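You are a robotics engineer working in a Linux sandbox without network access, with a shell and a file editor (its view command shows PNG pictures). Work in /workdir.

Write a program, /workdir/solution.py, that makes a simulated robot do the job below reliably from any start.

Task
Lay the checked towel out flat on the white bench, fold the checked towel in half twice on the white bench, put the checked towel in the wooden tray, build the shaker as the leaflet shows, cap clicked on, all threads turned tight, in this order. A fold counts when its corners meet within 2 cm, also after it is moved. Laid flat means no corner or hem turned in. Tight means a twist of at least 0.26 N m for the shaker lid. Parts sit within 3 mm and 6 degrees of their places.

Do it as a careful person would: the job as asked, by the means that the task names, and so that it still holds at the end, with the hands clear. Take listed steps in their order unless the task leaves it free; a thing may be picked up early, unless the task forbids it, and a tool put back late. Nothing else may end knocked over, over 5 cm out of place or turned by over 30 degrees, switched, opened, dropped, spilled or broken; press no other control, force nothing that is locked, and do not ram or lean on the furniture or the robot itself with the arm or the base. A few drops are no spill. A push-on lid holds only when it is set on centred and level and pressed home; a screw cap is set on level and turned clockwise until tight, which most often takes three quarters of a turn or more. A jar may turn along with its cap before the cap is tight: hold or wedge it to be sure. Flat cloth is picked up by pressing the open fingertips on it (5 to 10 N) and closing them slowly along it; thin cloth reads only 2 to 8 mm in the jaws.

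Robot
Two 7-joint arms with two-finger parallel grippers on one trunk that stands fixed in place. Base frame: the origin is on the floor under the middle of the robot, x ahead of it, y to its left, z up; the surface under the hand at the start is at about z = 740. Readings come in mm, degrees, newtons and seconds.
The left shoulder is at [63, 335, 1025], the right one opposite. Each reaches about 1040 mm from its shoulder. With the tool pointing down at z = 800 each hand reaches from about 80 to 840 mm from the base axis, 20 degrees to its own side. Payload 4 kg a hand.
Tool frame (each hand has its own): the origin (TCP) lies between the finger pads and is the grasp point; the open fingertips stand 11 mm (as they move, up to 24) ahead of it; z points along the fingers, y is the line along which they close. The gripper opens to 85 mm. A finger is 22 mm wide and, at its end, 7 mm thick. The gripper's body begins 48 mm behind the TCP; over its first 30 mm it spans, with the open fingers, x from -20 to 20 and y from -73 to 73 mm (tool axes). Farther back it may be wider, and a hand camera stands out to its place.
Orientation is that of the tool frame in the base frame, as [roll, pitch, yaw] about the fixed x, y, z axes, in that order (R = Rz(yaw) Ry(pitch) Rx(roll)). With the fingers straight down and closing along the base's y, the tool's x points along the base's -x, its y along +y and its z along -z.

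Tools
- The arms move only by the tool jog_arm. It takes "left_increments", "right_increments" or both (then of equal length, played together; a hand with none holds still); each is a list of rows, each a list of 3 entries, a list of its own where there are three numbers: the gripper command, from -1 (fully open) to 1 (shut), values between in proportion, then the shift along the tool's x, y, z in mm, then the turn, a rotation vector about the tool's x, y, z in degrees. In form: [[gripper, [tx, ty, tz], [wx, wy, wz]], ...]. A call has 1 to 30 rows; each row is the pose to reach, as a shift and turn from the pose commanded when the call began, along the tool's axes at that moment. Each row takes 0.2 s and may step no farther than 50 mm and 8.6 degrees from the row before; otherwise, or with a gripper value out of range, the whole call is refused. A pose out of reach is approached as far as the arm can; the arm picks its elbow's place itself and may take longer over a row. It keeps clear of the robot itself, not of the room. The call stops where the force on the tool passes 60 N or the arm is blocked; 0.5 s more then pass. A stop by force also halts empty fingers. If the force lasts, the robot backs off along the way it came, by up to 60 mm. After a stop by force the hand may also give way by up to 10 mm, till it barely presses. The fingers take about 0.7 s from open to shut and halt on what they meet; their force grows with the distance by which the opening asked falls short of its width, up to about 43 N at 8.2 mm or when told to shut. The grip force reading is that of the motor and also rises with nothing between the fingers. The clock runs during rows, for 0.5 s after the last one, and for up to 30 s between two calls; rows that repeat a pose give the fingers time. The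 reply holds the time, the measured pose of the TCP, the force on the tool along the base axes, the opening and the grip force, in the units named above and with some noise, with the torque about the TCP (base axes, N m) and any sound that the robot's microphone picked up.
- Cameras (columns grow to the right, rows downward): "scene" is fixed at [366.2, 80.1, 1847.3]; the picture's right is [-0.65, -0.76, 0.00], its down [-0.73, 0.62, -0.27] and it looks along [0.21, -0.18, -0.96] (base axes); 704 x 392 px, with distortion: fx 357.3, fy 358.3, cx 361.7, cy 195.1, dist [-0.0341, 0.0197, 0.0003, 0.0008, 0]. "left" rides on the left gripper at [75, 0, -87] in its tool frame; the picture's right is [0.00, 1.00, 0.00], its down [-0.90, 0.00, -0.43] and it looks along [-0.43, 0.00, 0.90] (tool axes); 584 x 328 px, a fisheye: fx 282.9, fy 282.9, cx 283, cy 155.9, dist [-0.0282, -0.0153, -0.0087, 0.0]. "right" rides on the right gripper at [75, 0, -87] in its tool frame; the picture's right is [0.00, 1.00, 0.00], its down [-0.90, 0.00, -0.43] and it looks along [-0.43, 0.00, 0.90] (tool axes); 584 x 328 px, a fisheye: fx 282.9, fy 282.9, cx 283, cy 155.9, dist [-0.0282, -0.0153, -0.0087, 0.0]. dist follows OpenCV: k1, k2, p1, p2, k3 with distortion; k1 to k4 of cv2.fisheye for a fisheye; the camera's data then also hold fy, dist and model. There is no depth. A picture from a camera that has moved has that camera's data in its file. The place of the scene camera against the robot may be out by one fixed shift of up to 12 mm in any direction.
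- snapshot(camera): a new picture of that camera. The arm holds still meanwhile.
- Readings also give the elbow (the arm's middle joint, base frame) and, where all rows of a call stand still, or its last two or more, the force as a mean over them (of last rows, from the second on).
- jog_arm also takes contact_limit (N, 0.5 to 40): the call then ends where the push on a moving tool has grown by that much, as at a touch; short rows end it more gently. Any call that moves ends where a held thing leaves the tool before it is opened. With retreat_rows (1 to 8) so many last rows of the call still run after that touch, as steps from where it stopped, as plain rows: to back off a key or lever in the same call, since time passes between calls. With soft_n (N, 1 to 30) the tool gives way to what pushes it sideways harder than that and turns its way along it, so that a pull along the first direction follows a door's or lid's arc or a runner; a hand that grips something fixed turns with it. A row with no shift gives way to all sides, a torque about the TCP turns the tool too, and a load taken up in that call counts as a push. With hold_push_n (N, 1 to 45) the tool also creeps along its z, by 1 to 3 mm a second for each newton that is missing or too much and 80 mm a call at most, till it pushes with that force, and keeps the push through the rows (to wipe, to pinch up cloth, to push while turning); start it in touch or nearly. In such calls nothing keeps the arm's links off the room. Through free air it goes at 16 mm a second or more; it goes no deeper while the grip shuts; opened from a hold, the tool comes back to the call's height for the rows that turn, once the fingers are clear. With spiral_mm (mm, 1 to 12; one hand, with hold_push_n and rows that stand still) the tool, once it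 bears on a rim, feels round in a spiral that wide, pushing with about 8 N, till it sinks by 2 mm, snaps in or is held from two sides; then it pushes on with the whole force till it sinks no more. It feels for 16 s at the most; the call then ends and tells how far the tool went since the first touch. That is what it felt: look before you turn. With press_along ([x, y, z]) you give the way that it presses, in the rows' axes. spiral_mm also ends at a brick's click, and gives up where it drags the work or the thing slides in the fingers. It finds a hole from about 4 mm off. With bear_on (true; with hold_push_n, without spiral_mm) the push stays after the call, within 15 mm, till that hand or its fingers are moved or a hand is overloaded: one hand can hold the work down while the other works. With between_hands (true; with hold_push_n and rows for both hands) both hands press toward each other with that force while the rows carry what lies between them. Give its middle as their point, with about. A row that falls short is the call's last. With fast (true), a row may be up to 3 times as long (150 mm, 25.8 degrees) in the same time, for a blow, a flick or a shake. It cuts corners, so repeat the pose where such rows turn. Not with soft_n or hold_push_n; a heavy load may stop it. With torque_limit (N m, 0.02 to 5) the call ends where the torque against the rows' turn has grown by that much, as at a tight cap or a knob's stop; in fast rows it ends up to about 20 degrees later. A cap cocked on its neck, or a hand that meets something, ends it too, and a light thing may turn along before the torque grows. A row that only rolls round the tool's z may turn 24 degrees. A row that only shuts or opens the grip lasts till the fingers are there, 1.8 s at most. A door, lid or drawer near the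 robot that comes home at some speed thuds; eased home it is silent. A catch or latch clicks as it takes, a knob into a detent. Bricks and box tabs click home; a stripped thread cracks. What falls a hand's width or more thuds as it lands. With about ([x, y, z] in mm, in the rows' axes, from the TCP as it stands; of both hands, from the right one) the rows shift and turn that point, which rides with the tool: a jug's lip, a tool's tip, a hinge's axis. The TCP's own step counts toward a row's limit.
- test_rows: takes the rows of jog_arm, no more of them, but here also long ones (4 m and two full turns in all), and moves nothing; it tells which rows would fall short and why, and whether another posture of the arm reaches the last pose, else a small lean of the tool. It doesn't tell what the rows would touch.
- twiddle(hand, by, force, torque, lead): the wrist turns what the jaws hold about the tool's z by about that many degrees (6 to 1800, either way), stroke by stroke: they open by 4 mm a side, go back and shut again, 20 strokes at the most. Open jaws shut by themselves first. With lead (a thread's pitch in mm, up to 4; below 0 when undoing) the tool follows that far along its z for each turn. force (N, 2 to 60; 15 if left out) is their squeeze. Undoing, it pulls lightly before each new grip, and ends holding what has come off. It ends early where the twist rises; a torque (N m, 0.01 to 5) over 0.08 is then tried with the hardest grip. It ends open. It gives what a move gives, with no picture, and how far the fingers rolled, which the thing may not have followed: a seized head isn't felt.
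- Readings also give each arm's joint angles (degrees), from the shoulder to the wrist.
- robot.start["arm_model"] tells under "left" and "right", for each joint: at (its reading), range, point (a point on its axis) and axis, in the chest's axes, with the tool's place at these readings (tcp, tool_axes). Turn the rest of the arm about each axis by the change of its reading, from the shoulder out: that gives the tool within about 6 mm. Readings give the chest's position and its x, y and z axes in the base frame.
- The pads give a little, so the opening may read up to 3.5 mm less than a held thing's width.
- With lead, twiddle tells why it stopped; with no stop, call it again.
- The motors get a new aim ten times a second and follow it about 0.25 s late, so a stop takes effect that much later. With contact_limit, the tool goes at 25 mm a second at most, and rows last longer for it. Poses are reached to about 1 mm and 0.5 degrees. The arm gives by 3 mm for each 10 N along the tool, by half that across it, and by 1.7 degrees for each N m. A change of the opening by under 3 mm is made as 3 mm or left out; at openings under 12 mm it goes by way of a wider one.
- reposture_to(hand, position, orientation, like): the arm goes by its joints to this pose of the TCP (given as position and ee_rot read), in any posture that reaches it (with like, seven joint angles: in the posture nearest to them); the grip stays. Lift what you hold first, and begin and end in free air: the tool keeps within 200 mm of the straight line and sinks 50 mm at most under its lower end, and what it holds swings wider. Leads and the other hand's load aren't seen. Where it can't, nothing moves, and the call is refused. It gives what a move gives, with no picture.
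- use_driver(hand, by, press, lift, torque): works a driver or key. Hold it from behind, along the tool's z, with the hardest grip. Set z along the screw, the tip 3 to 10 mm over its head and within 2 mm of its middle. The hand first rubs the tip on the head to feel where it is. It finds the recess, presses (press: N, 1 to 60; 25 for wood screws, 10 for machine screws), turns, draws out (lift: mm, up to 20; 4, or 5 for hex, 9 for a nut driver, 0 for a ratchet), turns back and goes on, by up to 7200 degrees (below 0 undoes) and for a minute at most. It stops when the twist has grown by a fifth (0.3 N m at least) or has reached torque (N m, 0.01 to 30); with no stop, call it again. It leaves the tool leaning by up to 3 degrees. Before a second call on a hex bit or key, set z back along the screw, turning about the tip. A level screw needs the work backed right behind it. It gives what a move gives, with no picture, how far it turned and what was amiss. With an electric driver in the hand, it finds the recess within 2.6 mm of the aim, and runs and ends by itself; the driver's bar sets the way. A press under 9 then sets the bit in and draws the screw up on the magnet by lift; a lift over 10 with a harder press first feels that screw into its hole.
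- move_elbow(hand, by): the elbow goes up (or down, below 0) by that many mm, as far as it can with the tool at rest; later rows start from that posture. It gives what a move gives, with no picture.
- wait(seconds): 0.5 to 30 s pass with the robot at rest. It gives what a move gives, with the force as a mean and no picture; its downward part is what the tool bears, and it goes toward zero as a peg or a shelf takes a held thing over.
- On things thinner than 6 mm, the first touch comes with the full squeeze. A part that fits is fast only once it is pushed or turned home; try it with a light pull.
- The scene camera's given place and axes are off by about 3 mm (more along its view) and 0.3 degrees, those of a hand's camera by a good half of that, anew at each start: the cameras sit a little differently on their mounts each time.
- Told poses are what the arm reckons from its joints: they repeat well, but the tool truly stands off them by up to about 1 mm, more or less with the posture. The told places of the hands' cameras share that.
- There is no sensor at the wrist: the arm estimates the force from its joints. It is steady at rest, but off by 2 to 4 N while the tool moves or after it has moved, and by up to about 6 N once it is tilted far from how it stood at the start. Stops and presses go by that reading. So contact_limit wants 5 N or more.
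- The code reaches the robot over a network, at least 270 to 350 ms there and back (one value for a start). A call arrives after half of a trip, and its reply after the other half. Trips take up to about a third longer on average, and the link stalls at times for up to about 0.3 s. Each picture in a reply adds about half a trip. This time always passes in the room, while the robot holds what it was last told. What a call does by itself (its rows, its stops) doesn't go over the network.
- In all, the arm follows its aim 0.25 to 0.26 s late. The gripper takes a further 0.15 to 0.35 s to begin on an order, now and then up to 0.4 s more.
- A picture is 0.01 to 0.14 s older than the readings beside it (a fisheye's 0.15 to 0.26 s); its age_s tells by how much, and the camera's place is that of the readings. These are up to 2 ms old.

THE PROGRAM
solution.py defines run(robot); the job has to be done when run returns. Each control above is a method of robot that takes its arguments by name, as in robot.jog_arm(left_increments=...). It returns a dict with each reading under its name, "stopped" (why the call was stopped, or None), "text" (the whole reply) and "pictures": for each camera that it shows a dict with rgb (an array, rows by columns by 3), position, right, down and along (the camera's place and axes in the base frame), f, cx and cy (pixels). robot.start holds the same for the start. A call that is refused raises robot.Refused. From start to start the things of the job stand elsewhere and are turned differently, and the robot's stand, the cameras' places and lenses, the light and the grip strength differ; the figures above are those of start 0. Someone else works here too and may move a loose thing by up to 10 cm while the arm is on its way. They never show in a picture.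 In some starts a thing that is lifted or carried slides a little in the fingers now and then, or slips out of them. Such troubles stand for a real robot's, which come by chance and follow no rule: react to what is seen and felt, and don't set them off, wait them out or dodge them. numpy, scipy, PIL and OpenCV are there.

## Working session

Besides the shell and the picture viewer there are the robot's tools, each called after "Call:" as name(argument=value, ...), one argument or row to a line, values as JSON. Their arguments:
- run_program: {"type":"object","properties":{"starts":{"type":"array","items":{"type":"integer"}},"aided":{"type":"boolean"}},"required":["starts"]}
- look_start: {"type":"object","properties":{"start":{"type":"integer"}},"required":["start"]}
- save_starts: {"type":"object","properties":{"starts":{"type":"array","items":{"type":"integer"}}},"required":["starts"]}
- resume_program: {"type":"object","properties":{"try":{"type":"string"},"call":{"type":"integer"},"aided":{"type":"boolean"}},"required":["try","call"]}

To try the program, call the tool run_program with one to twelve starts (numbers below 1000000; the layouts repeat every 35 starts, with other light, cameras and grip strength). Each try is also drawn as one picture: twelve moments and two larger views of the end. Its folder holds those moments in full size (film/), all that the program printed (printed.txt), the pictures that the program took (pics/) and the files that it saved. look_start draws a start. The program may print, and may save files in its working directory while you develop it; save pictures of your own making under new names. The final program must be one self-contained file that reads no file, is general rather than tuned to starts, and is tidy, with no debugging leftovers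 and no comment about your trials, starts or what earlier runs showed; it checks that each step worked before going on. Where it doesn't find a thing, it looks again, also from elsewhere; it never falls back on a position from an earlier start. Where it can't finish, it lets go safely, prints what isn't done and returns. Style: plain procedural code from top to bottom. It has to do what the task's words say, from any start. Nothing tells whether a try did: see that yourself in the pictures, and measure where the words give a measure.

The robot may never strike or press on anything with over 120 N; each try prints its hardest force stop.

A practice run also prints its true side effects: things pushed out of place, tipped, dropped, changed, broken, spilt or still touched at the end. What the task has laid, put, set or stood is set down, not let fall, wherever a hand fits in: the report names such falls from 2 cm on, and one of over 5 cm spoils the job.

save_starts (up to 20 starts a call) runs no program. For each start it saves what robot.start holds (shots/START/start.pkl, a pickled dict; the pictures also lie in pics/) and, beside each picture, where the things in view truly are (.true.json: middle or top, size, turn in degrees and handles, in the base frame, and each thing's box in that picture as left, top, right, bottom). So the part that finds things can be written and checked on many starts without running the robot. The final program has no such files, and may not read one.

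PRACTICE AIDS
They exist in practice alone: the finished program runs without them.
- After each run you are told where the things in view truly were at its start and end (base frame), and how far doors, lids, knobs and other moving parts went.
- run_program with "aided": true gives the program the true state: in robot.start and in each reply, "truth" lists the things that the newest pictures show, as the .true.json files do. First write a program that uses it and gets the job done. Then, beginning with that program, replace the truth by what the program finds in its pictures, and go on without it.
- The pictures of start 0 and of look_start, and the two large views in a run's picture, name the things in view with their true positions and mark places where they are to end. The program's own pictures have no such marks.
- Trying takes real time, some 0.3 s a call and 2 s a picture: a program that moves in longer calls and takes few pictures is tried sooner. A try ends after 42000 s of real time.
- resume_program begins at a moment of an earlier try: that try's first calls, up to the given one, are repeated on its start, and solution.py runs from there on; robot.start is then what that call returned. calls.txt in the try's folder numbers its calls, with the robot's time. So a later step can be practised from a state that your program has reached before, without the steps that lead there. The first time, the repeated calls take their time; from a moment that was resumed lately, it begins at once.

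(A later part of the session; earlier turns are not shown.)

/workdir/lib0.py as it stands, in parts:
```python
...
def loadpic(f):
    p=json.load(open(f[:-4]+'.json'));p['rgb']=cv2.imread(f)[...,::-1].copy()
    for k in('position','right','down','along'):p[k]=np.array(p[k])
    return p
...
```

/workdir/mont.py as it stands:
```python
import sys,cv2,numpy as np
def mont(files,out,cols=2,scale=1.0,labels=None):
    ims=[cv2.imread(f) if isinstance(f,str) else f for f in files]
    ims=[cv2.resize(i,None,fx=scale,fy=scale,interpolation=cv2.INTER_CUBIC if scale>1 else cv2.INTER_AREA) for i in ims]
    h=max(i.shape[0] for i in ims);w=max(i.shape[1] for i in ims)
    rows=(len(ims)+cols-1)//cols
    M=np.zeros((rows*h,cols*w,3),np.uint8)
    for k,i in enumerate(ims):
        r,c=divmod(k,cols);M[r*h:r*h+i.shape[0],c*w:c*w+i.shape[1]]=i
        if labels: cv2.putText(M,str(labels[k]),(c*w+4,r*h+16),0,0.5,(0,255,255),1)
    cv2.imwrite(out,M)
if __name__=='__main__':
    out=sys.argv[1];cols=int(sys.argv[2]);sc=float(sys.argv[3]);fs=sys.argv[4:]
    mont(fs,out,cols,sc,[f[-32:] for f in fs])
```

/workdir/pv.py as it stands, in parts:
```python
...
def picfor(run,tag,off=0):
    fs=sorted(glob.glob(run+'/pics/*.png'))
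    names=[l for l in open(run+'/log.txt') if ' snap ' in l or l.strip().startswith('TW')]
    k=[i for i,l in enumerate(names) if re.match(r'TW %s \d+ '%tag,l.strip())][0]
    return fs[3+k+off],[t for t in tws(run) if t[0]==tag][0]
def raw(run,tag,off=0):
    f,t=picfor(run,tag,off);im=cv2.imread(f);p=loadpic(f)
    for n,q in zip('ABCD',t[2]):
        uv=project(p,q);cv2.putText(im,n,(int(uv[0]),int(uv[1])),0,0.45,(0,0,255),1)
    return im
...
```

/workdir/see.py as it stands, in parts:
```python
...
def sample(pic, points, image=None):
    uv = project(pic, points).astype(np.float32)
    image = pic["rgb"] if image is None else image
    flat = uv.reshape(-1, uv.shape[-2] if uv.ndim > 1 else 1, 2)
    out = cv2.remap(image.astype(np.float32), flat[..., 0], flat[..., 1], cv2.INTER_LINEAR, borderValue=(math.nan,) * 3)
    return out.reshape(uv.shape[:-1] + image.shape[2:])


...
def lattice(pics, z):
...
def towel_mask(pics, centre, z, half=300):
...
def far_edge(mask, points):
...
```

```bash
cd /workdir; cat t18.py; cat pv.py; cat which.py | head -60; cat sm2.py
```

```text
def scoop(h, p, yaw, inward, g0, inset, thick, push=6, share=0.5):
    def at(g, lead=0):
        tilt = min(10, math.degrees(math.asin(min(1, thick / (g + 7)))))
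        AIM[h] = (yaw, np.cross(np.r_[inward, 0], UP) * tilt)
        return (*tip_pose(h, np.r_[p + inward * (inset - g0 / 2 + (g0 - g) * share), 749.0], *AIM[h], g), max(13, g - lead))
    top = at(g0)
    glide({h: (top[0] + 50 * UP, top[1])}, g0)
    play({h: line(pos(h), rot(h), *top, n=3) + [top] * 2})
    f = float(np.clip(push + force(h)[2], 4, 16))
    play({h: [top] * 3 + [at(g, 5) for g in np.linspace(g0, 13, int((g0 - 13) / 5) + 1)]}, hold_push_n=f, press_along=[float(a) for a in -rot(h)[2]])
    clamp([h])
    log('   NIP scoop', gap(h), S["last"][h + "_finger_force"])
    return gap(h) > 1.2


def rod():
    c = (S['pics'][0]['position'] + S['pics'][1]['position'])[:2] / 2
    p, u, width = far_edge(*towel_mask(S['pics'], c, 752))
    log('   >> far edge', p, u, width)
    return p, u, np.array([-u[1], u[0]]), width


def side_pose(h, t, phi):
    psi = 0
    while psi < 30 and np.linalg.norm(t - 333 * (rotv([phi, 0, 0]) @ rotv([0, psi, 0]) @ down(0))[:, 2] - SHOULDER[h]) < 312:
        psi += 0.5
    return lean(h, t + 24 * UP, 0, Rot.from_matrix(rotv([phi, 0, 0]) @ rotv([0, psi, 0])).as_rotvec(degrees=True))


def by_finger(t, r, g, side):
    return t - r[:, 2] * tip_reach(g) + side * r[:, 1] * g / 2, r, g


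def corner_grip(x, y, bite):
    h = 'left'; g0 = 80
    r = side_pose(h, np.array([x, y, 735.]), -28)
    at = lambda dy, z, g: by_finger(np.array([x, y + dy, z]) + np.array([r[0, 2] * 27, 0, 0]), r, g, 1)
    p = at(22, 708, g0)
    repose(h, p[0] + [20, 0, 130], r)
    move(h, p[0] + [0, 0, 70], r, g0)
    path = line(pos(h), rot(h), *p, n=4) + line(p[0], r, *at(-12, 708, g0), n=3)
    for a in np.radians(np.linspace(0, 62, 6)[1:]):
        path.append(at(-bite * (1 - math.cos(a)) - 12 - (bite - 26) * a, 708 + 42 * math.sin(a), g0))
    play({h: path + [path[-1]]})
    tw('c open', 'left')
    play({h: [at(-bite, 746, g) for g in (66, 52, 38, 24, 13, 13)] + [at(-bite, 746, 0)] * 3})
    if S['last']['left_finger_force'] < 19: clamp([h])
    log('   NIP corner', gap(h), S["last"][h + "_finger_force"])


def carry(knots, n):
    paths = {}
    for h, curve in knots.items():
        t0 = tip(h)
        fix = Rot.from_matrix(rot(h) @ side_pose(h, t0, curve(0, t0)[1]).T).as_rotvec(degrees=True)
        paths[h] = []
        for s in np.arange(1, n + 1) / n:
            t, phi = curve(s, t0)
            r = rotv(fix * (1 - s)) @ side_pose(h, t, phi)
            paths[h].append((t - 24 * r[:, 2], r, 0))
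    play(paths)


def fold2(o, v, T, edge):
    A, B, C, D = T
    p, u, w, width = rod()
    RL, RR = p + w * 156, p - w * 156
    yl = max(A[1], D[1]); nr = (B + C) / 2; bite = v['bite']
    move('right', np.r_[max(p[0], 380), p[1] - 160, 1000])
    corner_grip(edge - 15, yl, bite)
    tw('c shut', 'left')
    repose('right', np.r_[p - w * 60, 930], down(0))
    e = unit(RL - [A[0], yl]); n = np.array([e[1], -e[0]])
    g0, inset, thick, share = v['sc']
    for k in range(3):
        if scoop('right', RL - e * 13 + n * 12 * k, yaw_for(n, 0), n, g0, inset, thick * (k == 0), 7, share): break
        let_go(['right'], g0, 40)
    tw('f2 pinched', 'right')
    if min(gap('left'), gap('right')) < 0.5: raise RuntimeError('no grip')
    dx = max(edge + 25, 330) - (edge - 28); dy = v['dy']
    tl, tr = tip('left'), tip('right')
    inl = {'left': bite, 'right': RL[1] - tr[1] + 2}
    go = lambda d, a, b: (lambda s, t0: (t0 + np.array(d) * [s, s, min(1, 3 * s)], a + (b - a) * s))
    carry({'left': go([dx, dy - 12, 40], -28, -28), 'right': go([dx, dy - 12, 40], 0, -20)}, 12)
    T = tw('f2 dragged', 'left')[:, :2]; snap('right')
    nr2 = (T[1] + T[2]) / 2
    ends = {'left': np.r_[nr2[0] + 13 - v['ox'], nr2[1] + bite - v['over'], 751], 'right': np.r_[tip('right')[0] + nr2[0] + 13 - v['ox'] - tip('left')[0], RR[1] + nr2[1] - nr[1] + inl['right'] - v['over'], 768]}
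    def arc(h, a, b):
        to, m = ends[h], (ends[h] + tip(h)) / 2
        p0 = -28 if h == 'left' else -20
        def f(s, t0):
            k = a + (b - a) * s
            return m + (m - to) * math.cos(math.pi * k) + UP * v['h'] * (m[1] - to[1]) * math.sin(math.pi * k), p0 + (v['lean'] - p0) * k
        return f
    carry({h: arc(h, 0, 1) for h in H}, 22)
    tw('f2 laid', 'left'); snap('right')
    paths = {}
    for h in H:
        t, r = tip(h), rot(h)
        paths[h] = [by_finger(t + [0, -g * 0.9, 0], r, g, -1) for g in (13, 13, 20, 28, 36, 44, 44)]
        P = paths[h][-1][0]
        paths[h] += [(P + [0, 4 * k * (k > 2), 14 * k], side_pose(h, P + [0, 4 * k * (k > 2), 14 * k - 22], v['lean'] * (1 - k / 6)), 44) for k in range(1, 7)]
    play(paths)
    c = np.array([nr2[0] + 113, nr2[1] + 78])
    up = {h: pos(h) + [0, 60, 80] for h in H}
    glide({h: (up[h], lean(h, up[h], 0)) for h in H})
    move('right', np.r_[up['right'][0], o[1] - 520, 1000], down(0))
    q = np.r_[c + [-10, 40], 960]
    move('left', q, lean('left', q, 0), 60)
    T = tw('f2', 'left')
    S['pics'] = [S['shot']['pictures']['left']] * 2
    return T[:, :2], c


def stow(o, v, T, c):
    t = tru('linen tray', S['shot']) or tru('linen tray', S['robot'].start)
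    mask, pts = towel_mask(S['pics'], c, 750)
    x = c[0] + v['sx']
    ys = [pts[i, np.flatnonzero(mask[i])[-1], 1] for i in range(mask.shape[0]) if mask[i].any() and abs(pts[i, 0, 0] - x) < 30]
    sp = np.array([x, np.median(ys)]); log('   >> spine', sp, c)
    for k in range(2):
        if scoop('left', sp - [0, 10 * k], 0, np.array([0, -1.]), v['in2'] + 18, v['in2'], v['th2'], 6): break
        let_go(['left'], 50, 40)
    tw('t pinched', 'left')
    d = heading(t['yaw'] + 180)[:2]; tc = np.array(t['top'][:2]); yaw = t['yaw'] + 90
    end = tc + d * (tip('left')[1] - c[1] + 5) + heading(yaw)[:2] * v['sx']
    t0 = tip('left')[:2]
    def bez(s, _):
        k = np.linalg.norm(end - t0) / 3
        q = (1 - s) ** 3 * t0 + 3 * s * (1 - s) ** 2 * (t0 + [0, k * 0.5]) + 3 * s * s * (1 - s) * (end - d * k * 1.8) + s ** 3 * end
        return np.r_[q, 748 + (v['z'] - 748) * min(1, s * 6, (1 - s) * 5 + 0.2)]
    sweep({'left': lambda s, t: bez(s / 2, t)}, 12, {'left': yaw}, {'left': Z0})
    tw('t half', 'left')
    sweep({'left': lambda s, t: bez(0.5 + s / 2, t)}, 12)
    tw('t laid', 'left')
    t, r = tip('left'), rot('left')
    play({'left': [by_finger(t + np.r_[d, 0] * g * 0.7, r, g, 1) for g in (13, 13, 22, 31, 40, 40)]})
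    move('left', pos('left') + 60 * UP, step=15)
    move('left', np.r_[tc - [20, 0], 990], down(0), 85)
    tw('stowed', 'left')


def main(robot):
    S1, S2, S3 = (48, 42, 2, 0.5), (44, 42, 0, 0), (44, 34, 2, 0.5)
    V = lambda sc, bite, dy, h, over, lean, in2, th2, z, sx: dict(hem=(20, 46), un=0, hang=28, sc=sc, bite=bite, dy=dy, h=h, over=over, ox=0, lean=lean, in2=in2, th2=th2, z=z, sx=sx)
    v = {0: V(S1, 28, 70, 0.75, 4, 25, 30, 3, 790, 0), 9: V(S2, 28, 70, 0.75, 4, 25, 24, 3, 790, -30), 24: V(S3, 28, 70, 0.75, 4, 15, 38, 3, 790, -30),
         20: V(S1, 28, 70, 0.65, 4, 25, 30, 5, 800, -30), 11: V(S2, 24, 70, 0.75, 4, 25, 38, 5, 790, 0), 7: V(S3, 24, 70, 0.65, 4, 25, 24, 5, 800, 0),
         27: V(S1, 28, 70, 0.75, 4, 15, 30, 3, 800, -55), 1: V(S2, 32, 70, 0.75, 4, 25, 30, 1, 790, -30), 12: V(S3, 32, 70, 0.85, 4, 25, 38, 3, 800, -55),
         2: V(S1, 28, 80, 0.75, 4, 15, 24, 1, 790, 0), 5: V(S2, 28, 70, 0.85, 4, 20, 30, 3, 790, 30), 17: V(S3, 28, 70, 0.75, 4, 25, 30, 3, 810, 0)}[which(robot)]
    o = np.array(tru('white bench')['top'][:2])
    T, edge = unfold(o, v)
    T = fold1(o, v, T, edge)
    T, c = fold2(o, v, T, edge)
    stow(o, v, T, c)
import sys,math;sys.path.insert(0,'/workdir')
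from ov import *
def picfor(run,tag,off=0):
    fs=sorted(glob.glob(run+'/pics/*.png'))
    names=[l for l in open(run+'/log.txt') if ' snap ' in l or l.strip().startswith('TW')]
    k=[i for i,l in enumerate(names) if re.match(r'TW %s \d+ '%tag,l.strip())][0]
    return fs[3+k+off],[t for t in tws(run) if t[0]==tag][0]
def raw(run,tag,off=0):
    f,t=picfor(run,tag,off);im=cv2.imread(f);p=loadpic(f)
    for n,q in zip('ABCD',t[2]):
        uv=project(p,q);cv2.putText(im,n,(int(uv[0]),int(uv[1])),0,0.45,(0,0,255),1)
    return im
def top(run,tag,off=0,z=748,size=328):
    f,t=picfor(run,tag,off);p=loadpic(f);c=t[2].mean(0);x1=c[0]+280;y1=c[1]+220
    im=ortho(p,x1-size,x1,y1-size,y1,z,1.0)[...,::-1].copy()
    for n,q in zip('ABCD',t[2]):
        uv=(int(y1-q[1]),int(x1-q[0]));cv2.circle(im,uv,3,(0,0,255),1);cv2.putText(im,n,uv,0,0.45,(0,0,255),1)
    return im
TAB={3: [458.6, 39.6, 439.6, -319.6, 286.5, -81.1, 1806.8, 365.5, -319.3, 1221.8, 383.4, 38.1, 1241.5], 83: [452.1, 84.0, 455.4, -297.4, 276.9, 184.7, 1847.9, 379.1, -298.2, 1189.0, 376.2, 85.9, 1196.6], 106: [452.9, 77.6, 396.0, -234.2, 401.2, -282.0, 1819.9, 321.4, -233.2, 1191.2, 379.0, 76.0, 1210.0], 23: [459.9, 0.7, 427.7, -458.0, 380.5, -225.5, 1843.3, 351.8, -458.7, 1227.4, 384.1, 1.9, 1228.3], 33: [374.1, 32.1, 455.4, -431.2, 213.6, 121.2, 2143.4, 380.6, -430.3, 1199.7, 299.7, 31.1, 1131.9], 8: [372.3, 54.1, 473.4, -378.0, 274.5, 5.9, 1838.5, 399.0, -378.7, 1167.7, 295.7, 53.9, 1224.8], 5: [455.3, 66.7, 416.2, -349.8, 248.1, -9.9, 1777.4, 340.4, -350.3, 1195.5, 379.5, 68.1, 1146.1], 17: [457.9, -32.6, 458.7, -464.8, 223.7, 702.2, 1211.0, 384.8, -464.9, 1206.0, 382.5, -34.4, 1240.3], 26: [459.3, 19.1, 448.1, -307.7, 381.7, -55.7, 1829.1, 373.5, -307.0, 1158.5, 384.3, 17.6, 1241.3], 27: [436.9, 143.4, 460.0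, -289.3, 149.7, -3.6, 2157.5, 384.2, -290.8, 1149.1, 360.7, 145.1, 1204.2], 21: [456.7, 48.9, 469.9, -414.9, 211.0, 153.1, 2140.1, 395.6, -416.1, 1130.8, 379.9, 48.6, 1241.2], 71: [454.7, 69.6, 497.6, -381.9, 525.5, -814.3, 1468.2, 423.3, -382.0, 1166.8, 378.0, 68.5, 1138.6], 9: [542.5, -32.1, 411.7, -355.3, 339.1, -903.2, 1418.5, 336.3, -355.7, 1235.2, 466.5, -30.8, 1166.9], 48: [540.6, 58.3, 440.6, -319.0, 283.2, -32.7, 1882.2, 364.5, -318.4, 1207.6, 466.3, 59.0, 1170.5], 2: [454.6, 67.7, 392.2, -376.8, 400.7, 54.4, 1824.1, 317.6, -375.9, 1223.9, 380.7, 66.5, 1169.4], 11: [458.8, -29.2, 431.4, -455.2, 193.7, -16.9, 1804.3, 355.4, -454.6, 1139.1, 385.5, -27.9, 1241.2], 25: [457.2, 54.5, 375.3, -266.1, 392.9, -8.4, 1838.5, 299.3, -266.0, 1212.6, 382.8, 55.7, 1241.1], 13: [449.1, 102.0, 402.3, -365.6, 257.3, 27.5, 1871.4, 326.6, -366.5, 1231.6, 372.7, 103.5, 1164.5], 6: [371.1, 60.4, 380.6, -258.3, 313.2, -68.9, 1855.9, 304.8, -259.1, 1203.2, 295.4, 62.3, 1238.7], 14: [448.7, 101.7, 384.8, -251.4, 112.4, 3.1, 2161.6, 310.6, -252.6, 1233.5, 372.2, 100.8, 1168.9], 19: [539.4, 65.8, 403.3, -422.3, 295.2, -149.4, 1825.4, 327.2, -422.2, 1182.4, 465.3, 67.6, 1166.4], 29: [434.0, 151.6, 474.8, -264.4, 130.1, -592.7, 1975.2, 400.6, -263.3, 1148.7, 359.9, 150.3, 1225.0], 223: [538.5, 73.3, 387.7, -247.7, 17.6, 97.9, 2151.6, 313.2, -248.3, 1198.9, 461.8, 72.0, 1151.2], 30: [452.0, 81.3, 440.1, -319.2, 55.9, 25.2, 2162.0, 364.1, -318.5, 1196.4, 378.8, 82.4, 1205.0], 72: [457.4, 45.9, 408.8, -358.3, 229.6, -491.0, 2117.8, 333.7, -357.4, 1200.6, 383.4, 45.9, 1237.4], 142: [541.1, 51.0, 454.0, -467.7, 265.8, -58.4, 1801.9, 379.3, -468.8, 1193.3, 464.0, 50.8, 1183.5], 24: [538.7, 71.8, 429.7, -333.5, 231.4, -6.6, 1827.2, 354.6, -332.0, 1221.3, 465.3, 70.4, 1173.4], 36: [449.3, 98.1, 460.0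, -289.4, 315.0, 9.0, 1821.5, 384.6, -290.2, 1152.8, 372.8, 99.4, 1140.1], 118: [541.7, 38.2, 439.0, -320.0, 265.7, -74.7, 1877.9, 365.1, -319.5, 1139.5, 467.1, 36.5, 1187.1], 188: [448.4, 99.7, 457.6, -293.6, 286.2, 78.3, 1872.9, 381.9, -292.6, 1157.6, 374.4, 100.7, 1205.3], 7: [539.9, 61.0, 442.4, -316.3, 347.7, -41.8, 1821.9, 368.1, -315.6, 1207.0, 465.4, 59.5, 1171.8], 0: [456.6, 58.6, 462.7, -285.5, 366.2, 80.1, 1847.3, 386.7, -284.8, 1170.0, 382.4, 59.3, 1228.1], 141: [453.7, 73.3, 452.7, -299.7, 350.8, -16.2, 1834.1, 376.8, -299.6, 1158.3, 379.6, 74.7, 1141.8], 31: [459.7, 22.2, 440.3, -318.6, 314.2, 556.4, 1552.8, 365.1, -317.5, 1163.8, 386.1, 20.8, 1241.0], 22: [369.5, 65.9, 482.6, -398.0, 323.6, -80.4, 1822.6, 406.5, -399.1, 1164.2, 293.6, 67.4, 1223.5], 20: [459.1, -22.4, 459.7, -378.3, 169.2, 650.5, 1416.7, 384.6, -377.5, 1174.2, 385.5, -23.1, 1241.1], 10: [580.1, 34.1, 421.6, -343.3, 222.6, -36.4, 1844.9, 347.2, -342.6, 1199.5, 505.7, 32.5, 1143.9], 18: [441.3, 132.3, 472.4, -331.3, 163.4, 168.3, 2168.0, 396.6, -330.9, 1172.9, 367.2, 133.1, 1201.7], 15: [541.8, 42.8, 454.8, -297.4, 252.1, -809.5, 1960.2, 378.6, -298.2, 1190.2, 466.2, 44.5, 1178.7], 32: [444.9, 116.5, 486.5, -312.5, 408.6, -35.3, 1854.2, 411.7, -314.0, 1152.3, 367.8, 116.7, 1151.6], 37: [460.3, -10.5, 475.7, -524.6, 326.7, -237.5, 1825.0, 400.7, -523.3, 1146.7, 386.9, -11.3, 1241.0], 12: [445.0, 115.5, 463.6, -283.4, 237.3, 9.6, 1801.9, 388.7, -284.6, 1176.2, 368.3, 115.8, 1162.9], 107: [538.3, 73.5, 415.8, -350.2, 383.3, 618.1, 1398.0, 341.4, -349.9, 1192.0, 463.1, 72.3, 1151.7], 16: [460.3, 0.5, 430.2, -456.0, 299.2, -91.5, 1840.2, 355.3, -457.0, 1203.4, 383.5, 0.3, 1240.8], 4: [455.9, 58.0, 463.6, -282.9, 199.4, 32.2, 1803.9, 389.6, -283.1, 1186.6, 380.7, 56.5, 1241.2], 1: [360.8, 107.8, 459.0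, -291.3, 373.5, -20.6, 1840.6, 384.5, -290.7, 1189.9, 285.7, 106.3, 1235.7], 28: [458.7, 33.1, 433.2, -327.5, 257.4, 607.1, 1425.0, 357.5, -328.6, 1198.6, 382.7, 34.8, 1239.0], 34: [438.4, 138.8, 481.0, -252.3, 325.9, 41.8, 1820.7, 405.4, -253.4, 1147.4, 361.8, 140.2, 1133.4], 153: [540.7, 56.0, 447.0, -309.6, 276.4, 52.1, 1873.9, 370.9, -309.0, 1209.9, 466.4, 57.0, 1181.0]}
def which(robot):
    st=robot.start
    v=np.array(st['left_position'][:2]+st['right_position'][:2]+list(st['pictures']['scene']['position'])+list(st['pictures']['right']['position'])+list(st['pictures']['left']['position']))
    return min(TAB,key=lambda s:np.linalg.norm(np.array(TAB[s])-v))
def tru(name,reply=None):
    for t in (reply or S['last']).get('truth',[]):
        if t['name']==name: return t
def tw(tag='',cam=None):
    r=S['last']
    if cam:
        S['n']+=1;r=S['shot']=S['robot'].snapshot(camera=cam)
    t=tru('checked towel',r)
    if t: log('   TW',tag,S['n'],[[int(a) for a in c] for c in t['own_corners']],t['lies_open'],t['top_z'])
    return np.array(t['own_corners']) if t else None
def unit(v):
    v=np.array(v,float);return v/np.linalg.norm(v)
def yaw_for(axis,near):
    y=math.degrees(math.atan2(axis[1],axis[0]))+90
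    return (y-near+90)%180-90+near
def mirror(p,a,b):
    u=unit(b-a);d=p-a;return a+2*(d@u)*u-d
import sys,re,json,numpy as np,itertools
for run in sys.argv[1:]:
    print('==',run[-9:],end=' ')
    for l in open(run+'/log.txt'):
        m=re.match(r'\s+TW (.*) (\d+) (\[\[.*\]\]) (\S+) (\S+)',l)
        if m:
            T=np.array(json.loads(m[3]));d=lambda i,j,n=2:','.join('%d'%v for v in(T[i]-T[j])[:n])
            if m[1]=='flat': print('flat',m[4],*['%d'%np.linalg.norm(T[i]-T[j]) for i,j in((0,1),(3,2),(0,3),(1,2))],end='; ')
            elif m[1] in('f1',): print('f1 AD',d(0,3),'BC',d(1,2),end='')
            elif m[1] in('c shut','f2 dragged'): print('\n  ',m[1],'AD',d(0,3,3),'z',T[0][2],'AB',d(0,1),'BC',d(1,2),end='')
            elif m[1] in('f2 laid','f2','t pinched','t laid','stowed'): print('\n  ',m[1],'A-C',d(0,2,3),'D-C',d(3,2,3),'B-C',d(1,2),'max %d'%max(np.linalg.norm(a-b) for a,b in itertools.combinations(T,2)),end='')
        elif 'NIP scoop' in l or 'NIP corner' in l: print(' [',*l.split()[1:3],']',end='')
        elif re.search('stopped|meet|Refus|Error',l): print('\n    !!',l.strip()[-90:],end='')
    print()
```

```bash
cd /workdir
cat > /tmp/v.py <<'E'
import sys;sys.path.insert(0,'/workdir')
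from pv import *
rows=[]
for s in (0,9,17,24):
    run='runs/024_start%d'%s
    rows.append(np.hstack([raw(run,'f2 laid'),raw(run,'f2 laid',1),raw(run,'f2')]))
cv2.imwrite('/tmp/a.png',np.vstack(rows))
E
python /tmp/v.py; python sm2.py runs/024_start{0,9,17,24}
```

```text
== 24_start0 flat 1.0 313 316 454 450; f1 AD 5,9 BC -1,9 [ corner 2.7 ]
   c shut AD 2,2,3 z 774 AB -8,280 BC 3,8 [ scoop 4.4 ]
   f2 dragged AD 1,2,2 z 812 AB 48,252 BC 0,8
   f2 laid A-C 1,13,40 D-C -1,14,35 B-C -1,8 max 43
   f2 A-C 2,61,16 D-C -5,-9,2 B-C -1,8 max 71 [ scoop 3.6 ]
   t pinched A-C -2,80,24 D-C -5,-7,2 B-C -1,8 max 89
   t laid A-C -23,25,2 D-C -4,-4,1 B-C 1,3 max 34
   stowed A-C -24,24,3 D-C -4,-5,1 B-C 1,2 max 35
== 24_start9 flat 0.97 311 315 439 441; f1 AD 5,8 BC -1,7 [ corner 2.7 ]
   c shut AD 4,0,-1 z 759 AB -6,290 BC 1,8 [ scoop 6.2 ]
   f2 dragged AD 4,1,-1 z 797 AB 36,250 BC -2,5
   f2 laid A-C -2,12,25 D-C -5,13,23 B-C -2,5 max 27
   f2 A-C -10,-4,4 D-C -4,-31,0 B-C -2,6 max 37 [ scoop 2.0 ]
   t pinched A-C -9,-4,3 D-C -2,-32,0 B-C -2,5 max 37
   t laid A-C -15,11,2 D-C -8,-29,21 B-C 1,-1 max 44
   stowed A-C -16,10,2 D-C -8,-30,20 B-C 1,-2 max 44
== 4_start17 flat 1.0 295 316 453 447; f1 AD 2,7 BC 0,14 [ corner 2.4 ]
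   c shut AD 2,1,0 z 768 AB -7,274 BC 1,13 [ scoop 2.1 ]
   f2 dragged AD 2,1,0 z 806 AB 79,228 BC 0,6
   f2 laid A-C 5,16,34 D-C 2,16,31 B-C 0,6 max 37
   f2 A-C 1,-1,10 D-C -5,-4,5 B-C 0,6 max 13 [ scoop 3.3 ]
   t pinched A-C -7,7,7 D-C -6,-3,2 B-C 0,6 max 12
   t laid A-C -12,7,6 D-C -5,-3,1 B-C 1,4 max 15
   stowed A-C -11,6,7 D-C -5,-3,2 B-C 1,3 max 15
== 4_start24 flat 0.99 303 313 454 429; f1 AD 5,10 BC 1,11 [ corner 2.8 ]
   c shut AD 4,1,1 z 766 AB -6,288 BC 2,10 [ scoop 2.5 ]
   f2 dragged AD 4,2,1 z 804 AB 56,248 BC 1,8
   f2 laid A-C 3,20,35 D-C -1,21,31 B-C 0,8 max 40
   f2 A-C -4,-1,12 D-C -3,-7,1 B-C -1,7 max 14 [ scoop 3.9 ]
   t pinched A-C -12,27,6 D-C -1,-7,1 B-C 0,7 max 36
   t laid A-C -9,47,13 D-C -1,-3,2 B-C 3,-4 max 54
   stowed A-C -9,47,13 D-C -1,-3,2 B-C 3,-4 max 54
```

View /tmp/a.png

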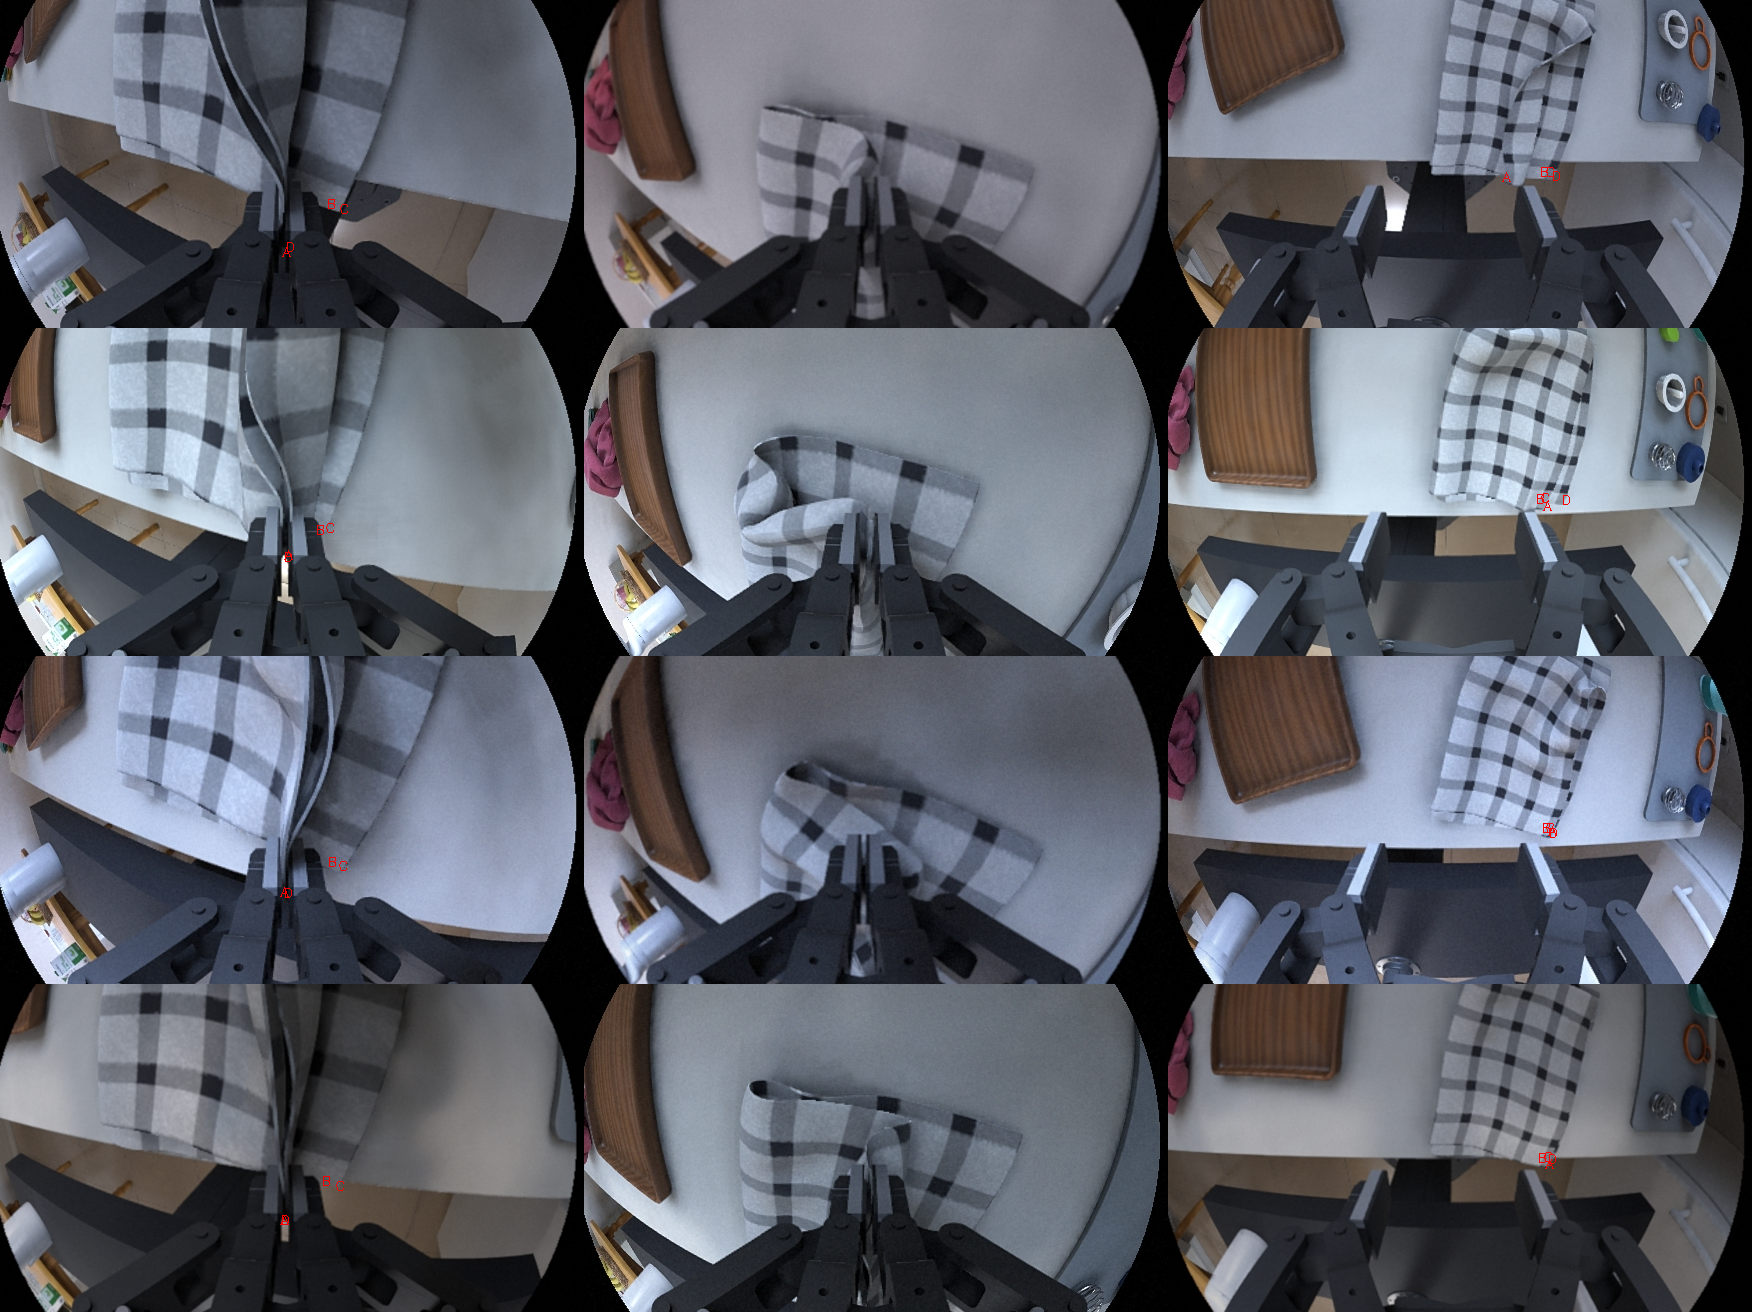

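```bash
cd /workdir; cat > /tmp/v.py <<'E'
import sys;sys.path.insert(0,'/workdir')
from pv import *
rows=[]
for s in (27,11,7,12):
    run='runs/024_start%d'%s
    rows.append(np.hstack([raw(run,'f2 laid'),raw(run,'f2 laid',1),raw(run,'f2')]))
rows.append(np.hstack([raw('runs/024_start20','f2 pinched'),raw('runs/024_start1','f2 pinched'),raw('runs/024_start17','f2 pinched')]))
cv2.imwrite('/tmp/a.png',cv2.resize(np.vstack(rows),None,fx=0.8,fy=0.8,interpolation=cv2.INTER_AREA))
E
python /tmp/v.py; python sm2.py runs/024_start{27,11,7,12,2,5} | grep -E "==|f2 (laid|A)"; grep -E "far edge|TW f1|NIP" runs/024_start{20,1}/log.txt | cut -c1-170
```

```text
== 4_start27 flat 1.0 306 314 455 440; f1 AD 2,8 BC 1,9 [ corner 2.9 ]
   f2 laid A-C 3,16,42 D-C 1,16,39 B-C 0,6 max 45
   f2 A-C 0,57,20 D-C 6,46,30 B-C 0,6 max 60 [ scoop 5.1 ]
== 4_start11 flat 1.0 302 316 445 458; f1 AD 8,10 BC -1,10 [ corner 2.5 ]
   f2 laid A-C -8,5,34 D-C -12,5,29 B-C -3,3 max 35
   f2 A-C 22,5,60 D-C 6,0,28 B-C -3,3 max 65 [ scoop 2.8 ]
== 24_start7 flat 1.0 291 314 450 444; f1 AD 4,5 BC -2,12 [ corner 2.9 ]
   f2 laid A-C 2,13,24 D-C -2,12,24 B-C -2,5 max 27
   f2 A-C 1,-2,10 D-C -5,-35,-10 B-C -2,7 max 43 [ scoop 2.1 ]
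== 4_start12 flat 0.97 311 314 433 442; f1 AD 6,7 BC 0,8 [ corner 2.7 ]
   f2 laid A-C 5,20,40 D-C 2,21,37 B-C -1,7 max 45
   f2 A-C -13,-20,8 D-C -8,-32,-6 B-C -1,7 max 39 [ scoop 3.4 ]
== 24_start2 flat 1.0 308 315 453 440; f1 AD 6,10 BC -2,8 [ corner 2.9 ]
   f2 laid A-C 6,16,41 D-C -2,17,35 B-C -1,7 max 44
   f2 A-C -7,-5,9 D-C -7,-13,0 B-C -2,7 max 20 [ scoop 0.0 ] [ scoop 0.8 ]
== 24_start5 flat 1.0 286 313 457 442; f1 AD 0,15 BC -15,21 [ corner 2.7 ]
   f2 laid A-C -11,-13,37 D-C -15,-11,26 B-C -15,13 max 40
   f2 A-C -15,9,24 D-C -16,-12,12 B-C -18,12 max 29 [ scoop 2.0 ]
runs/024_start20/log.txt:   NIP 50 [('left', 3.2, 31.7), ('right', 2.4, 32.0)]
runs/024_start20/log.txt:   NIP 46 [('left', 2.4, 31.9), ('right', 2.0, 31.8)]
runs/024_start20/log.txt:   NIP 44 [('left', 2.4, 31.6), ('right', 2.4, 32.8)]
runs/024_start20/log.txt:   TW f1 41 [[208, 15, 722], [206, -296, 716], [207, -309, 718], [208, 5, 726]] 0.51 760.0
runs/024_start20/log.txt:   >> far edge [ 427.31884255 -165.25002712] [ 0.99939083 -0.0348995 ] 334.424727165023
runs/024_start20/log.txt:   NIP corner 2.8 31.9
runs/024_start20/log.txt:   NIP scoop 0.0 22.2
runs/024_start20/log.txt:   NIP scoop 0.0 23.9
runs/024_start20/log.txt:   NIP scoop 0.0 26.0
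runs/024_start20/log.txt:   NIP scoop 2.0 32.1
runs/024_start1/log.txt:   NIP 50 [('left', 2.8, 40.0), ('right', 2.4, 20.8)]
runs/024_start1/log.txt:   NIP 46 [('left', 2.4, 39.5), ('right', 2.8, 20.7)]
runs/024_start1/log.txt:   NIP 44 [('left', 2.4, 39.6), ('right', 2.4, 39.8)]
runs/024_start1/log.txt:   TW f1 41 [[362, 71, 728], [354, -241, 720], [355, -253, 723], [359, 61, 726]] 0.51 760.0
runs/024_start1/log.txt:   >> far edge [ 580.90152272 -112.08243772] [ 0.99939083 -0.0348995 ] 330.14796788332666
runs/024_start1/log.txt:   NIP corner 2.4 40.3
runs/024_start1/log.txt:   NIP scoop 0.0 30.5
runs/024_start1/log.txt:   NIP scoop 0.0 31.8
runs/024_start1/log.txt:   NIP scoop 0.0 21.1
runs/024_start1/log.txt:   NIP scoop 2.1 38.1
```

View /tmp/a.png

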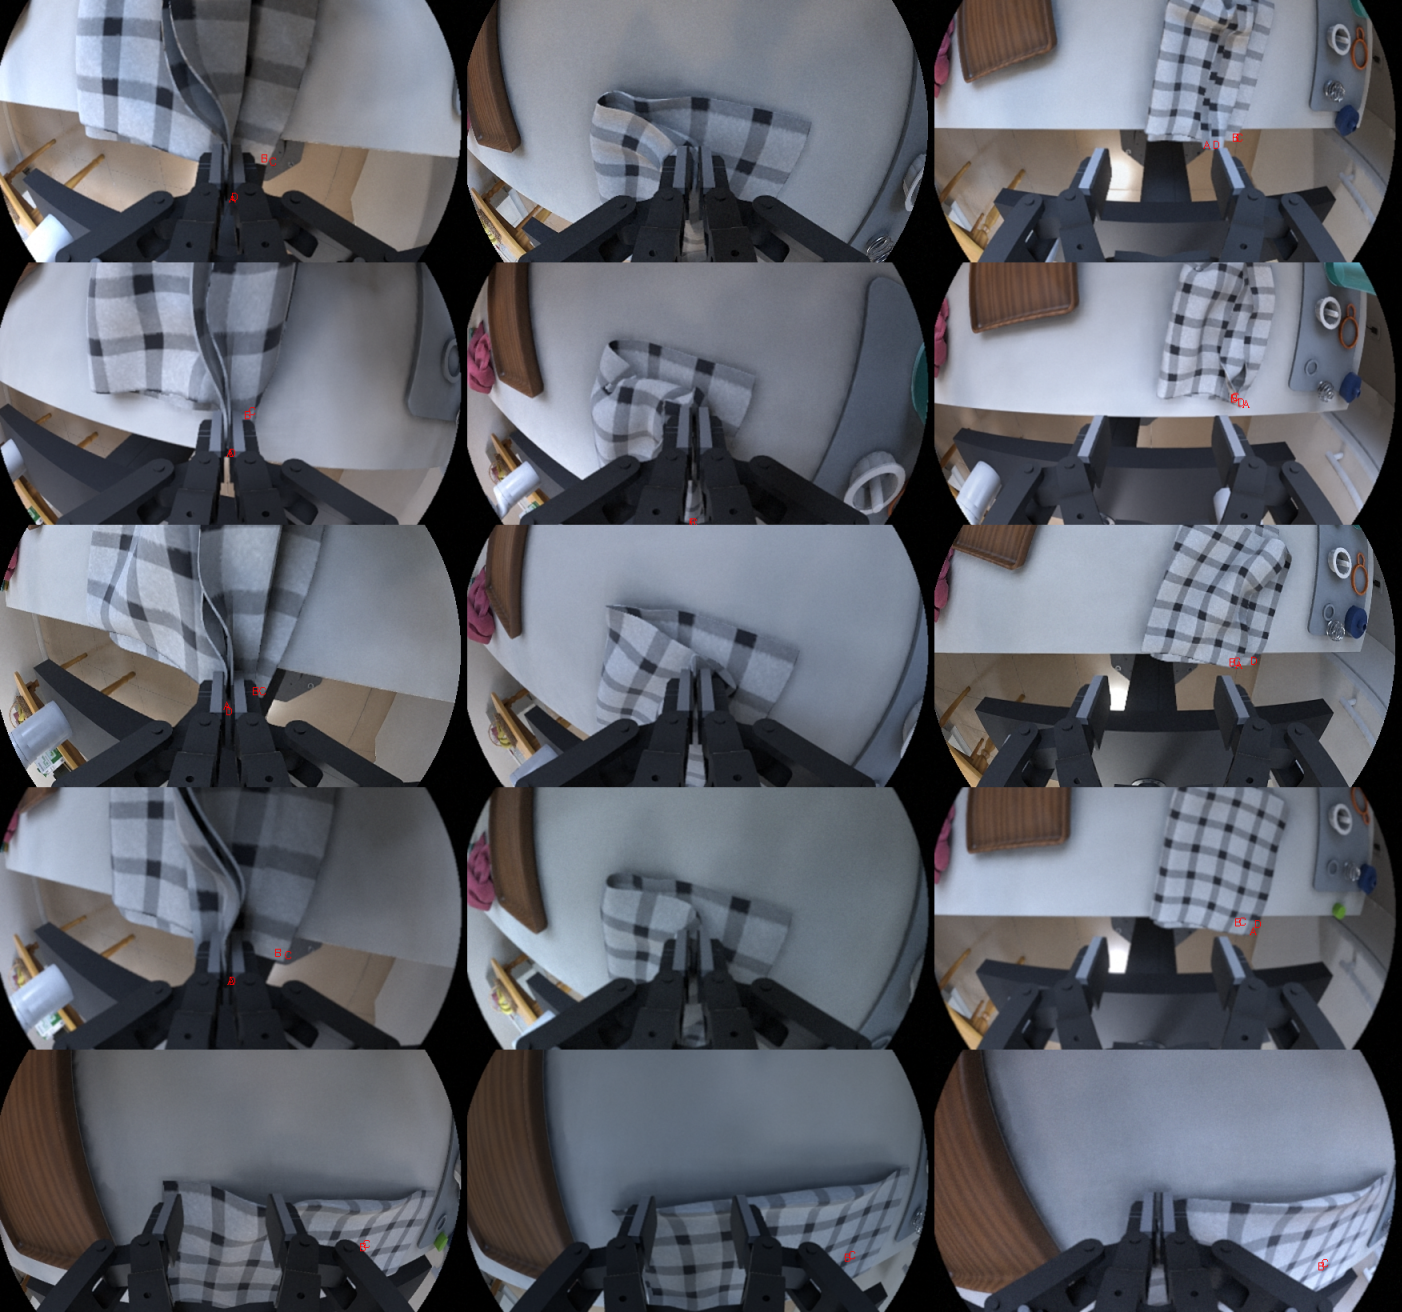

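```bash
cd /workdir; cat ov.py | head -40; cat > /tmp/v.py <<'E'
import sys;sys.path.insert(0,'/workdir')
from pv import *
import math
exec(open('see.py').read())
rows=[]
for s in (20,1,17,9):
    run='runs/024_start%d'%s
    f,t=picfor(run,'f1');f0,_=picfor(run,'f1',-1)
    P=[loadpic(f0),loadpic(f)]
    c=(np.array(P[0]['position'])+np.array(P[1]['position']))[:2]/2
    p,u,wd=far_edge(*towel_mask(P,c,752));w=np.array([-u[1],u[0]])
    L=lattice(P,746)
    x1=t[2][0,0]+270;y1=t[2][0,1]+50
    ims=[]
    for pic in P:
        im=np.nan_to_num(sample(pic,np.stack(np.meshgrid(x1-np.arange(300),y1-np.arange(420),[746],indexing='ij'),-1)[:,:,0])).astype(np.uint8)[...,::-1].copy()
        for q in [p+156*w,p-156*w,*t[2][:,:2]]: cv2.circle(im,(int(y1-q[1]),int(x1-q[0])),3,(0,0,255),1)
        for q in L.values(): cv2.circle(im,(int(y1-q[1]),int(x1-q[0])),2,(0,255,0),1)
        ims.append(im)
    rows.append(np.vstack(ims))
cv2.imwrite('/tmp/a.png',np.hstack(rows))
E
python /tmp/v.py; python - <<'E'
import json,glob
for s in range(35):
    T={t['name']:t for t in sum([json.load(open(f)) if isinstance(json.load(open(f)),list) else json.load(open(f))['things'] for f in glob.glob('/workdir/shots/%d/pics/*.true.json'%s)],[])}
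    b=T['white bench']['top']
    if s==0: print(list(T))
    out=[]
    for n in T:
        if any(k in n for k in('bottle','ball','strainer','ring','lid','cap','board')):
            c=T[n].get('centre') or T[n].get('top'); out.append('%s %d,%d'%(n.split()[-1][:3],c[0]-b[0],c[1]-b[1]))
    print(s,'%d,%d'%tuple(b[:2]),*sorted(out),sep=' | ')
E
```

```text
import sys,glob,cv2,re,json,numpy as np,os
from lib0 import *
from mont import mont
def tws(run):
    out=[];k=0
    for l in open(run+'/log.txt'):
        m=re.match(r'\s+TW (.*) (\d+) (\[\[.*\]\]) (\S+) (\S+)',l)
        if m: out.append((m[1],int(m[2]),np.array(json.loads(m[3])),float(m[4])))
    return out
def both(fl,fr,x0,x1,y0,y1,s,z=742):
    a=ortho(loadpic(fl),x0,x1,y0,y1,z,s);b=ortho(loadpic(fr),x0,x1,y0,y1,z,s)
    h=a.shape[1]//2
    a[:,h:]=b[:,h:]
    return a[...,::-1].copy()
def pairs(run):
    fs=sorted(glob.glob(run+'/pics/*.png'));o=[]
    for a,b in zip(fs,fs[1:]):
        if a.endswith('left.png') and b.endswith('right.png') and int(os.path.basename(b)[:3])==int(os.path.basename(a)[:3])+1: o.append((a,b))
    return o
if __name__=='__main__':
    tag=sys.argv[1];ims=[];lab=[]
    for run in sys.argv[2:]:
        T=[t for t in tws(run) if t[0] in('start','l1','flat','f1')]
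        for t,(a,b) in zip(T,pairs(run)):
            if t[0]!=tag: continue
            c=t[2].mean(0);s=1.2
            x1=c[0]+280;y1=c[1]+220
            im=both(a,b,c[0]-280,x1,c[1]-220,y1,s)
            for n,p in zip('ABCD',t[2]):
                q=(int((y1-p[1])/s),int((x1-p[0])/s));cv2.circle(im,q,4,(0,0,255),1);cv2.putText(im,n,(q[0]+5,q[1]),0,0.5,(0,0,255),1)
            ims.append(im);lab.append(run[-9:]+' %.2f'%t[3])
    mont(ims,'/tmp/m.png',3,1.0,lab)
['checked towel', 'white bench', 'linen tray', 'shaker bottle', 'wire mixing ball', 'strainer', 'carry ring', 'shaker lid', 'spout cap', 'grey draining board', 'wooden tray']
0 | 680,210 | bal -239,-536 | boa -147,-575 | bot -24,-648 | cap -17,-566 | lid -271,-670 | rin -147,-617 | str -149,-533
1 | 730,210 | bal -260,-528 | boa -170,-570 | bot -80,-608 | cap 18,-643 | lid -284,-652 | rin -172,-612 | str -170,-528
2 | 730,110 | bal -260,-528 | boa -170,-570 | bot -62,-626 | cap -258,-672 | lid -303,-593 | rin -172,-612 | str -170,-528
3 | 730,210 | bal -260,-528 | boa -170,-570 | bot -41,-631 | cap -269,-453 | lid -282,-654 | rin -172,-612 | str -170,-528
4 | 680,210 | bal -259,-624 | boa -170,-570 | bot 59,-580 | cap -83,-628 | lid -316,-628 | rin -192,-637 | str -170,-528
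5 | 730,160 | bal -329,-536 | boa -170,-570 | bot -80,-608 | cap 53,-595 | lid -268,-612 | rin -172,-612 | str -170,-528
6 | 680,210 | bal -236,-461 | boa -156,-581 | bot -27,-646 | cap -72,-537 | lid -263,-678 | rin -156,-623 | str -157,-539
7 | 680,210 | bal -294,-542 | boa -177,-571 | bot -62,-599 | cap -92,-530 | lid -276,-612 | rin -179,-613 | str -177,-529
8 | 730,210 | bal -231,-544 | boa -170,-570 | bot 43,-634 | cap -93,-594 | lid -313,-655 | rin -172,-612 | str 38,-550
9 | 630,110 | bal -251,-525 | boa -161,-567 | bot -29,-617 | cap -76,-525 | lid -259,-609 | rin -162,-609 | str -161,-525
10 | 630,210 | bal -260,-528 | boa -170,-570 | bot -61,-609 | cap 17,-566 | lid -308,-657 | rin -172,-612 | str -170,-528
11 | 630,110 | bal -292,-563 | boa -170,-570 | bot -80,-561 | cap 33,-600 | lid -287,-655 | rin -172,-612 | str -170,-528
12 | 680,210 | bal -250,-577 | boa -161,-573 | bot 12,-578 | cap -334,-585 | lid -258,-654 | rin -113,-621 | str -163,-531
13 | 630,210 | bal -260,-528 | boa -170,-570 | bot 77,-647 | cap -334,-683 | lid -268,-612 | rin -172,-612 | str 1,-575
14 | 630,210 | bal -260,-528 | boa -170,-570 | bot 51,-663 | cap -267,-676 | lid -321,-589 | rin 63,-570 | str -170,-528
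15 | 730,160 | bal 26,-571 | boa -170,-570 | bot -80,-608 | cap -85,-528 | lid -286,-659 | rin -172,-612 | str -170,-528
16 | 680,160 | bal -261,-528 | boa -170,-569 | bot -45,-629 | cap -23,-566 | lid -313,-653 | rin -171,-611 | str -171,-527
17 | 580,110 | bal -265,-534 | boa -175,-577 | bot -85,-615 | cap 48,-534 | lid -273,-618 | rin -176,-619 | str 16,-612
18 | 730,260 | bal -262,-429 | boa -168,-582 | bot 18,-597 | cap -83,-540 | lid -280,-670 | rin -139,-638 | str -168,-540
19 | 680,160 | bal -289,-447 | boa -170,-570 | bot -80,-608 | cap -85,-528 | lid -268,-612 | rin 27,-587 | str -181,-590
20 | 580,160 | bal -221,-563 | boa -185,-576 | bot 57,-613 | cap -312,-554 | lid -335,-652 | rin -190,-618 | str -182,-535
21 | 680,160 | bal -226,-635 | boa -190,-586 | bot 16,-605 | cap -162,-678 | lid -89,-618 | rin -299,-631 | str -191,-544
22 | 680,160 | bal -260,-528 | boa -170,-570 | bot -80,-608 | cap -206,-543 | lid -291,-611 | rin -172,-612 | str 25,-567
23 | 680,110 | bal -260,-528 | boa -170,-570 | bot -47,-628 | cap -332,-541 | lid -264,-640 | rin -151,-644 | str -170,-528
24 | 630,160 | bal -260,-528 | boa -170,-570 | bot -80,-608 | cap 50,-627 | lid -255,-617 | rin -163,-614 | str 17,-548
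25 | 730,160 | bal -256,-556 | boa -170,-570 | bot -69,-559 | cap 37,-589 | lid -295,-653 | rin -172,-612 | str -170,-528
26 | 730,160 | bal -258,-525 | boa -168,-567 | bot -83,-551 | cap 19,-554 | lid -308,-599 | rin -172,-645 | str -168,-525
27 | 730,260 | bal -266,-535 | boa -175,-574 | bot -84,-609 | cap 98,-618 | lid -326,-608 | rin -175,-616 | str -176,-532
28 | 680,160 | bal -244,-531 | boa -157,-578 | bot -38,-651 | cap -45,-562 | lid -257,-614 | rin -146,-631 | str -155,-536
29 | 730,260 | bal -302,-540 | boa -170,-570 | bot 59,-568 | cap 81,-622 | lid -265,-658 | rin -172,-612 | str -170,-528
30 | 580,210 | bal -259,-443 | boa -170,-570 | bot -81,-628 | cap -186,-547 | lid -268,-612 | rin -165,-643 | str 4,-530
31 | 680,160 | bal -260,-528 | boa -170,-570 | bot -41,-615 | cap -183,-676 | lid -285,-661 | rin -172,-612 | str -170,-528
32 | 730,260 | bal 34,-571 | boa -175,-579 | bot -84,-615 | cap -236,-545 | lid -311,-649 | rin -205,-635 | str -176,-537
33 | 730,110 | bal -260,-528 | boa -170,-570 | bot 61,-546 | cap 14,-644 | lid -275,-658 | rin -126,-614 | str -170,-528
34 | 730,260 | bal -260,-528 | boa -170,-570 | bot -53,-591 | cap -4,-652 | lid -308,-625 | rin -197,-654 | str -170,-528
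```

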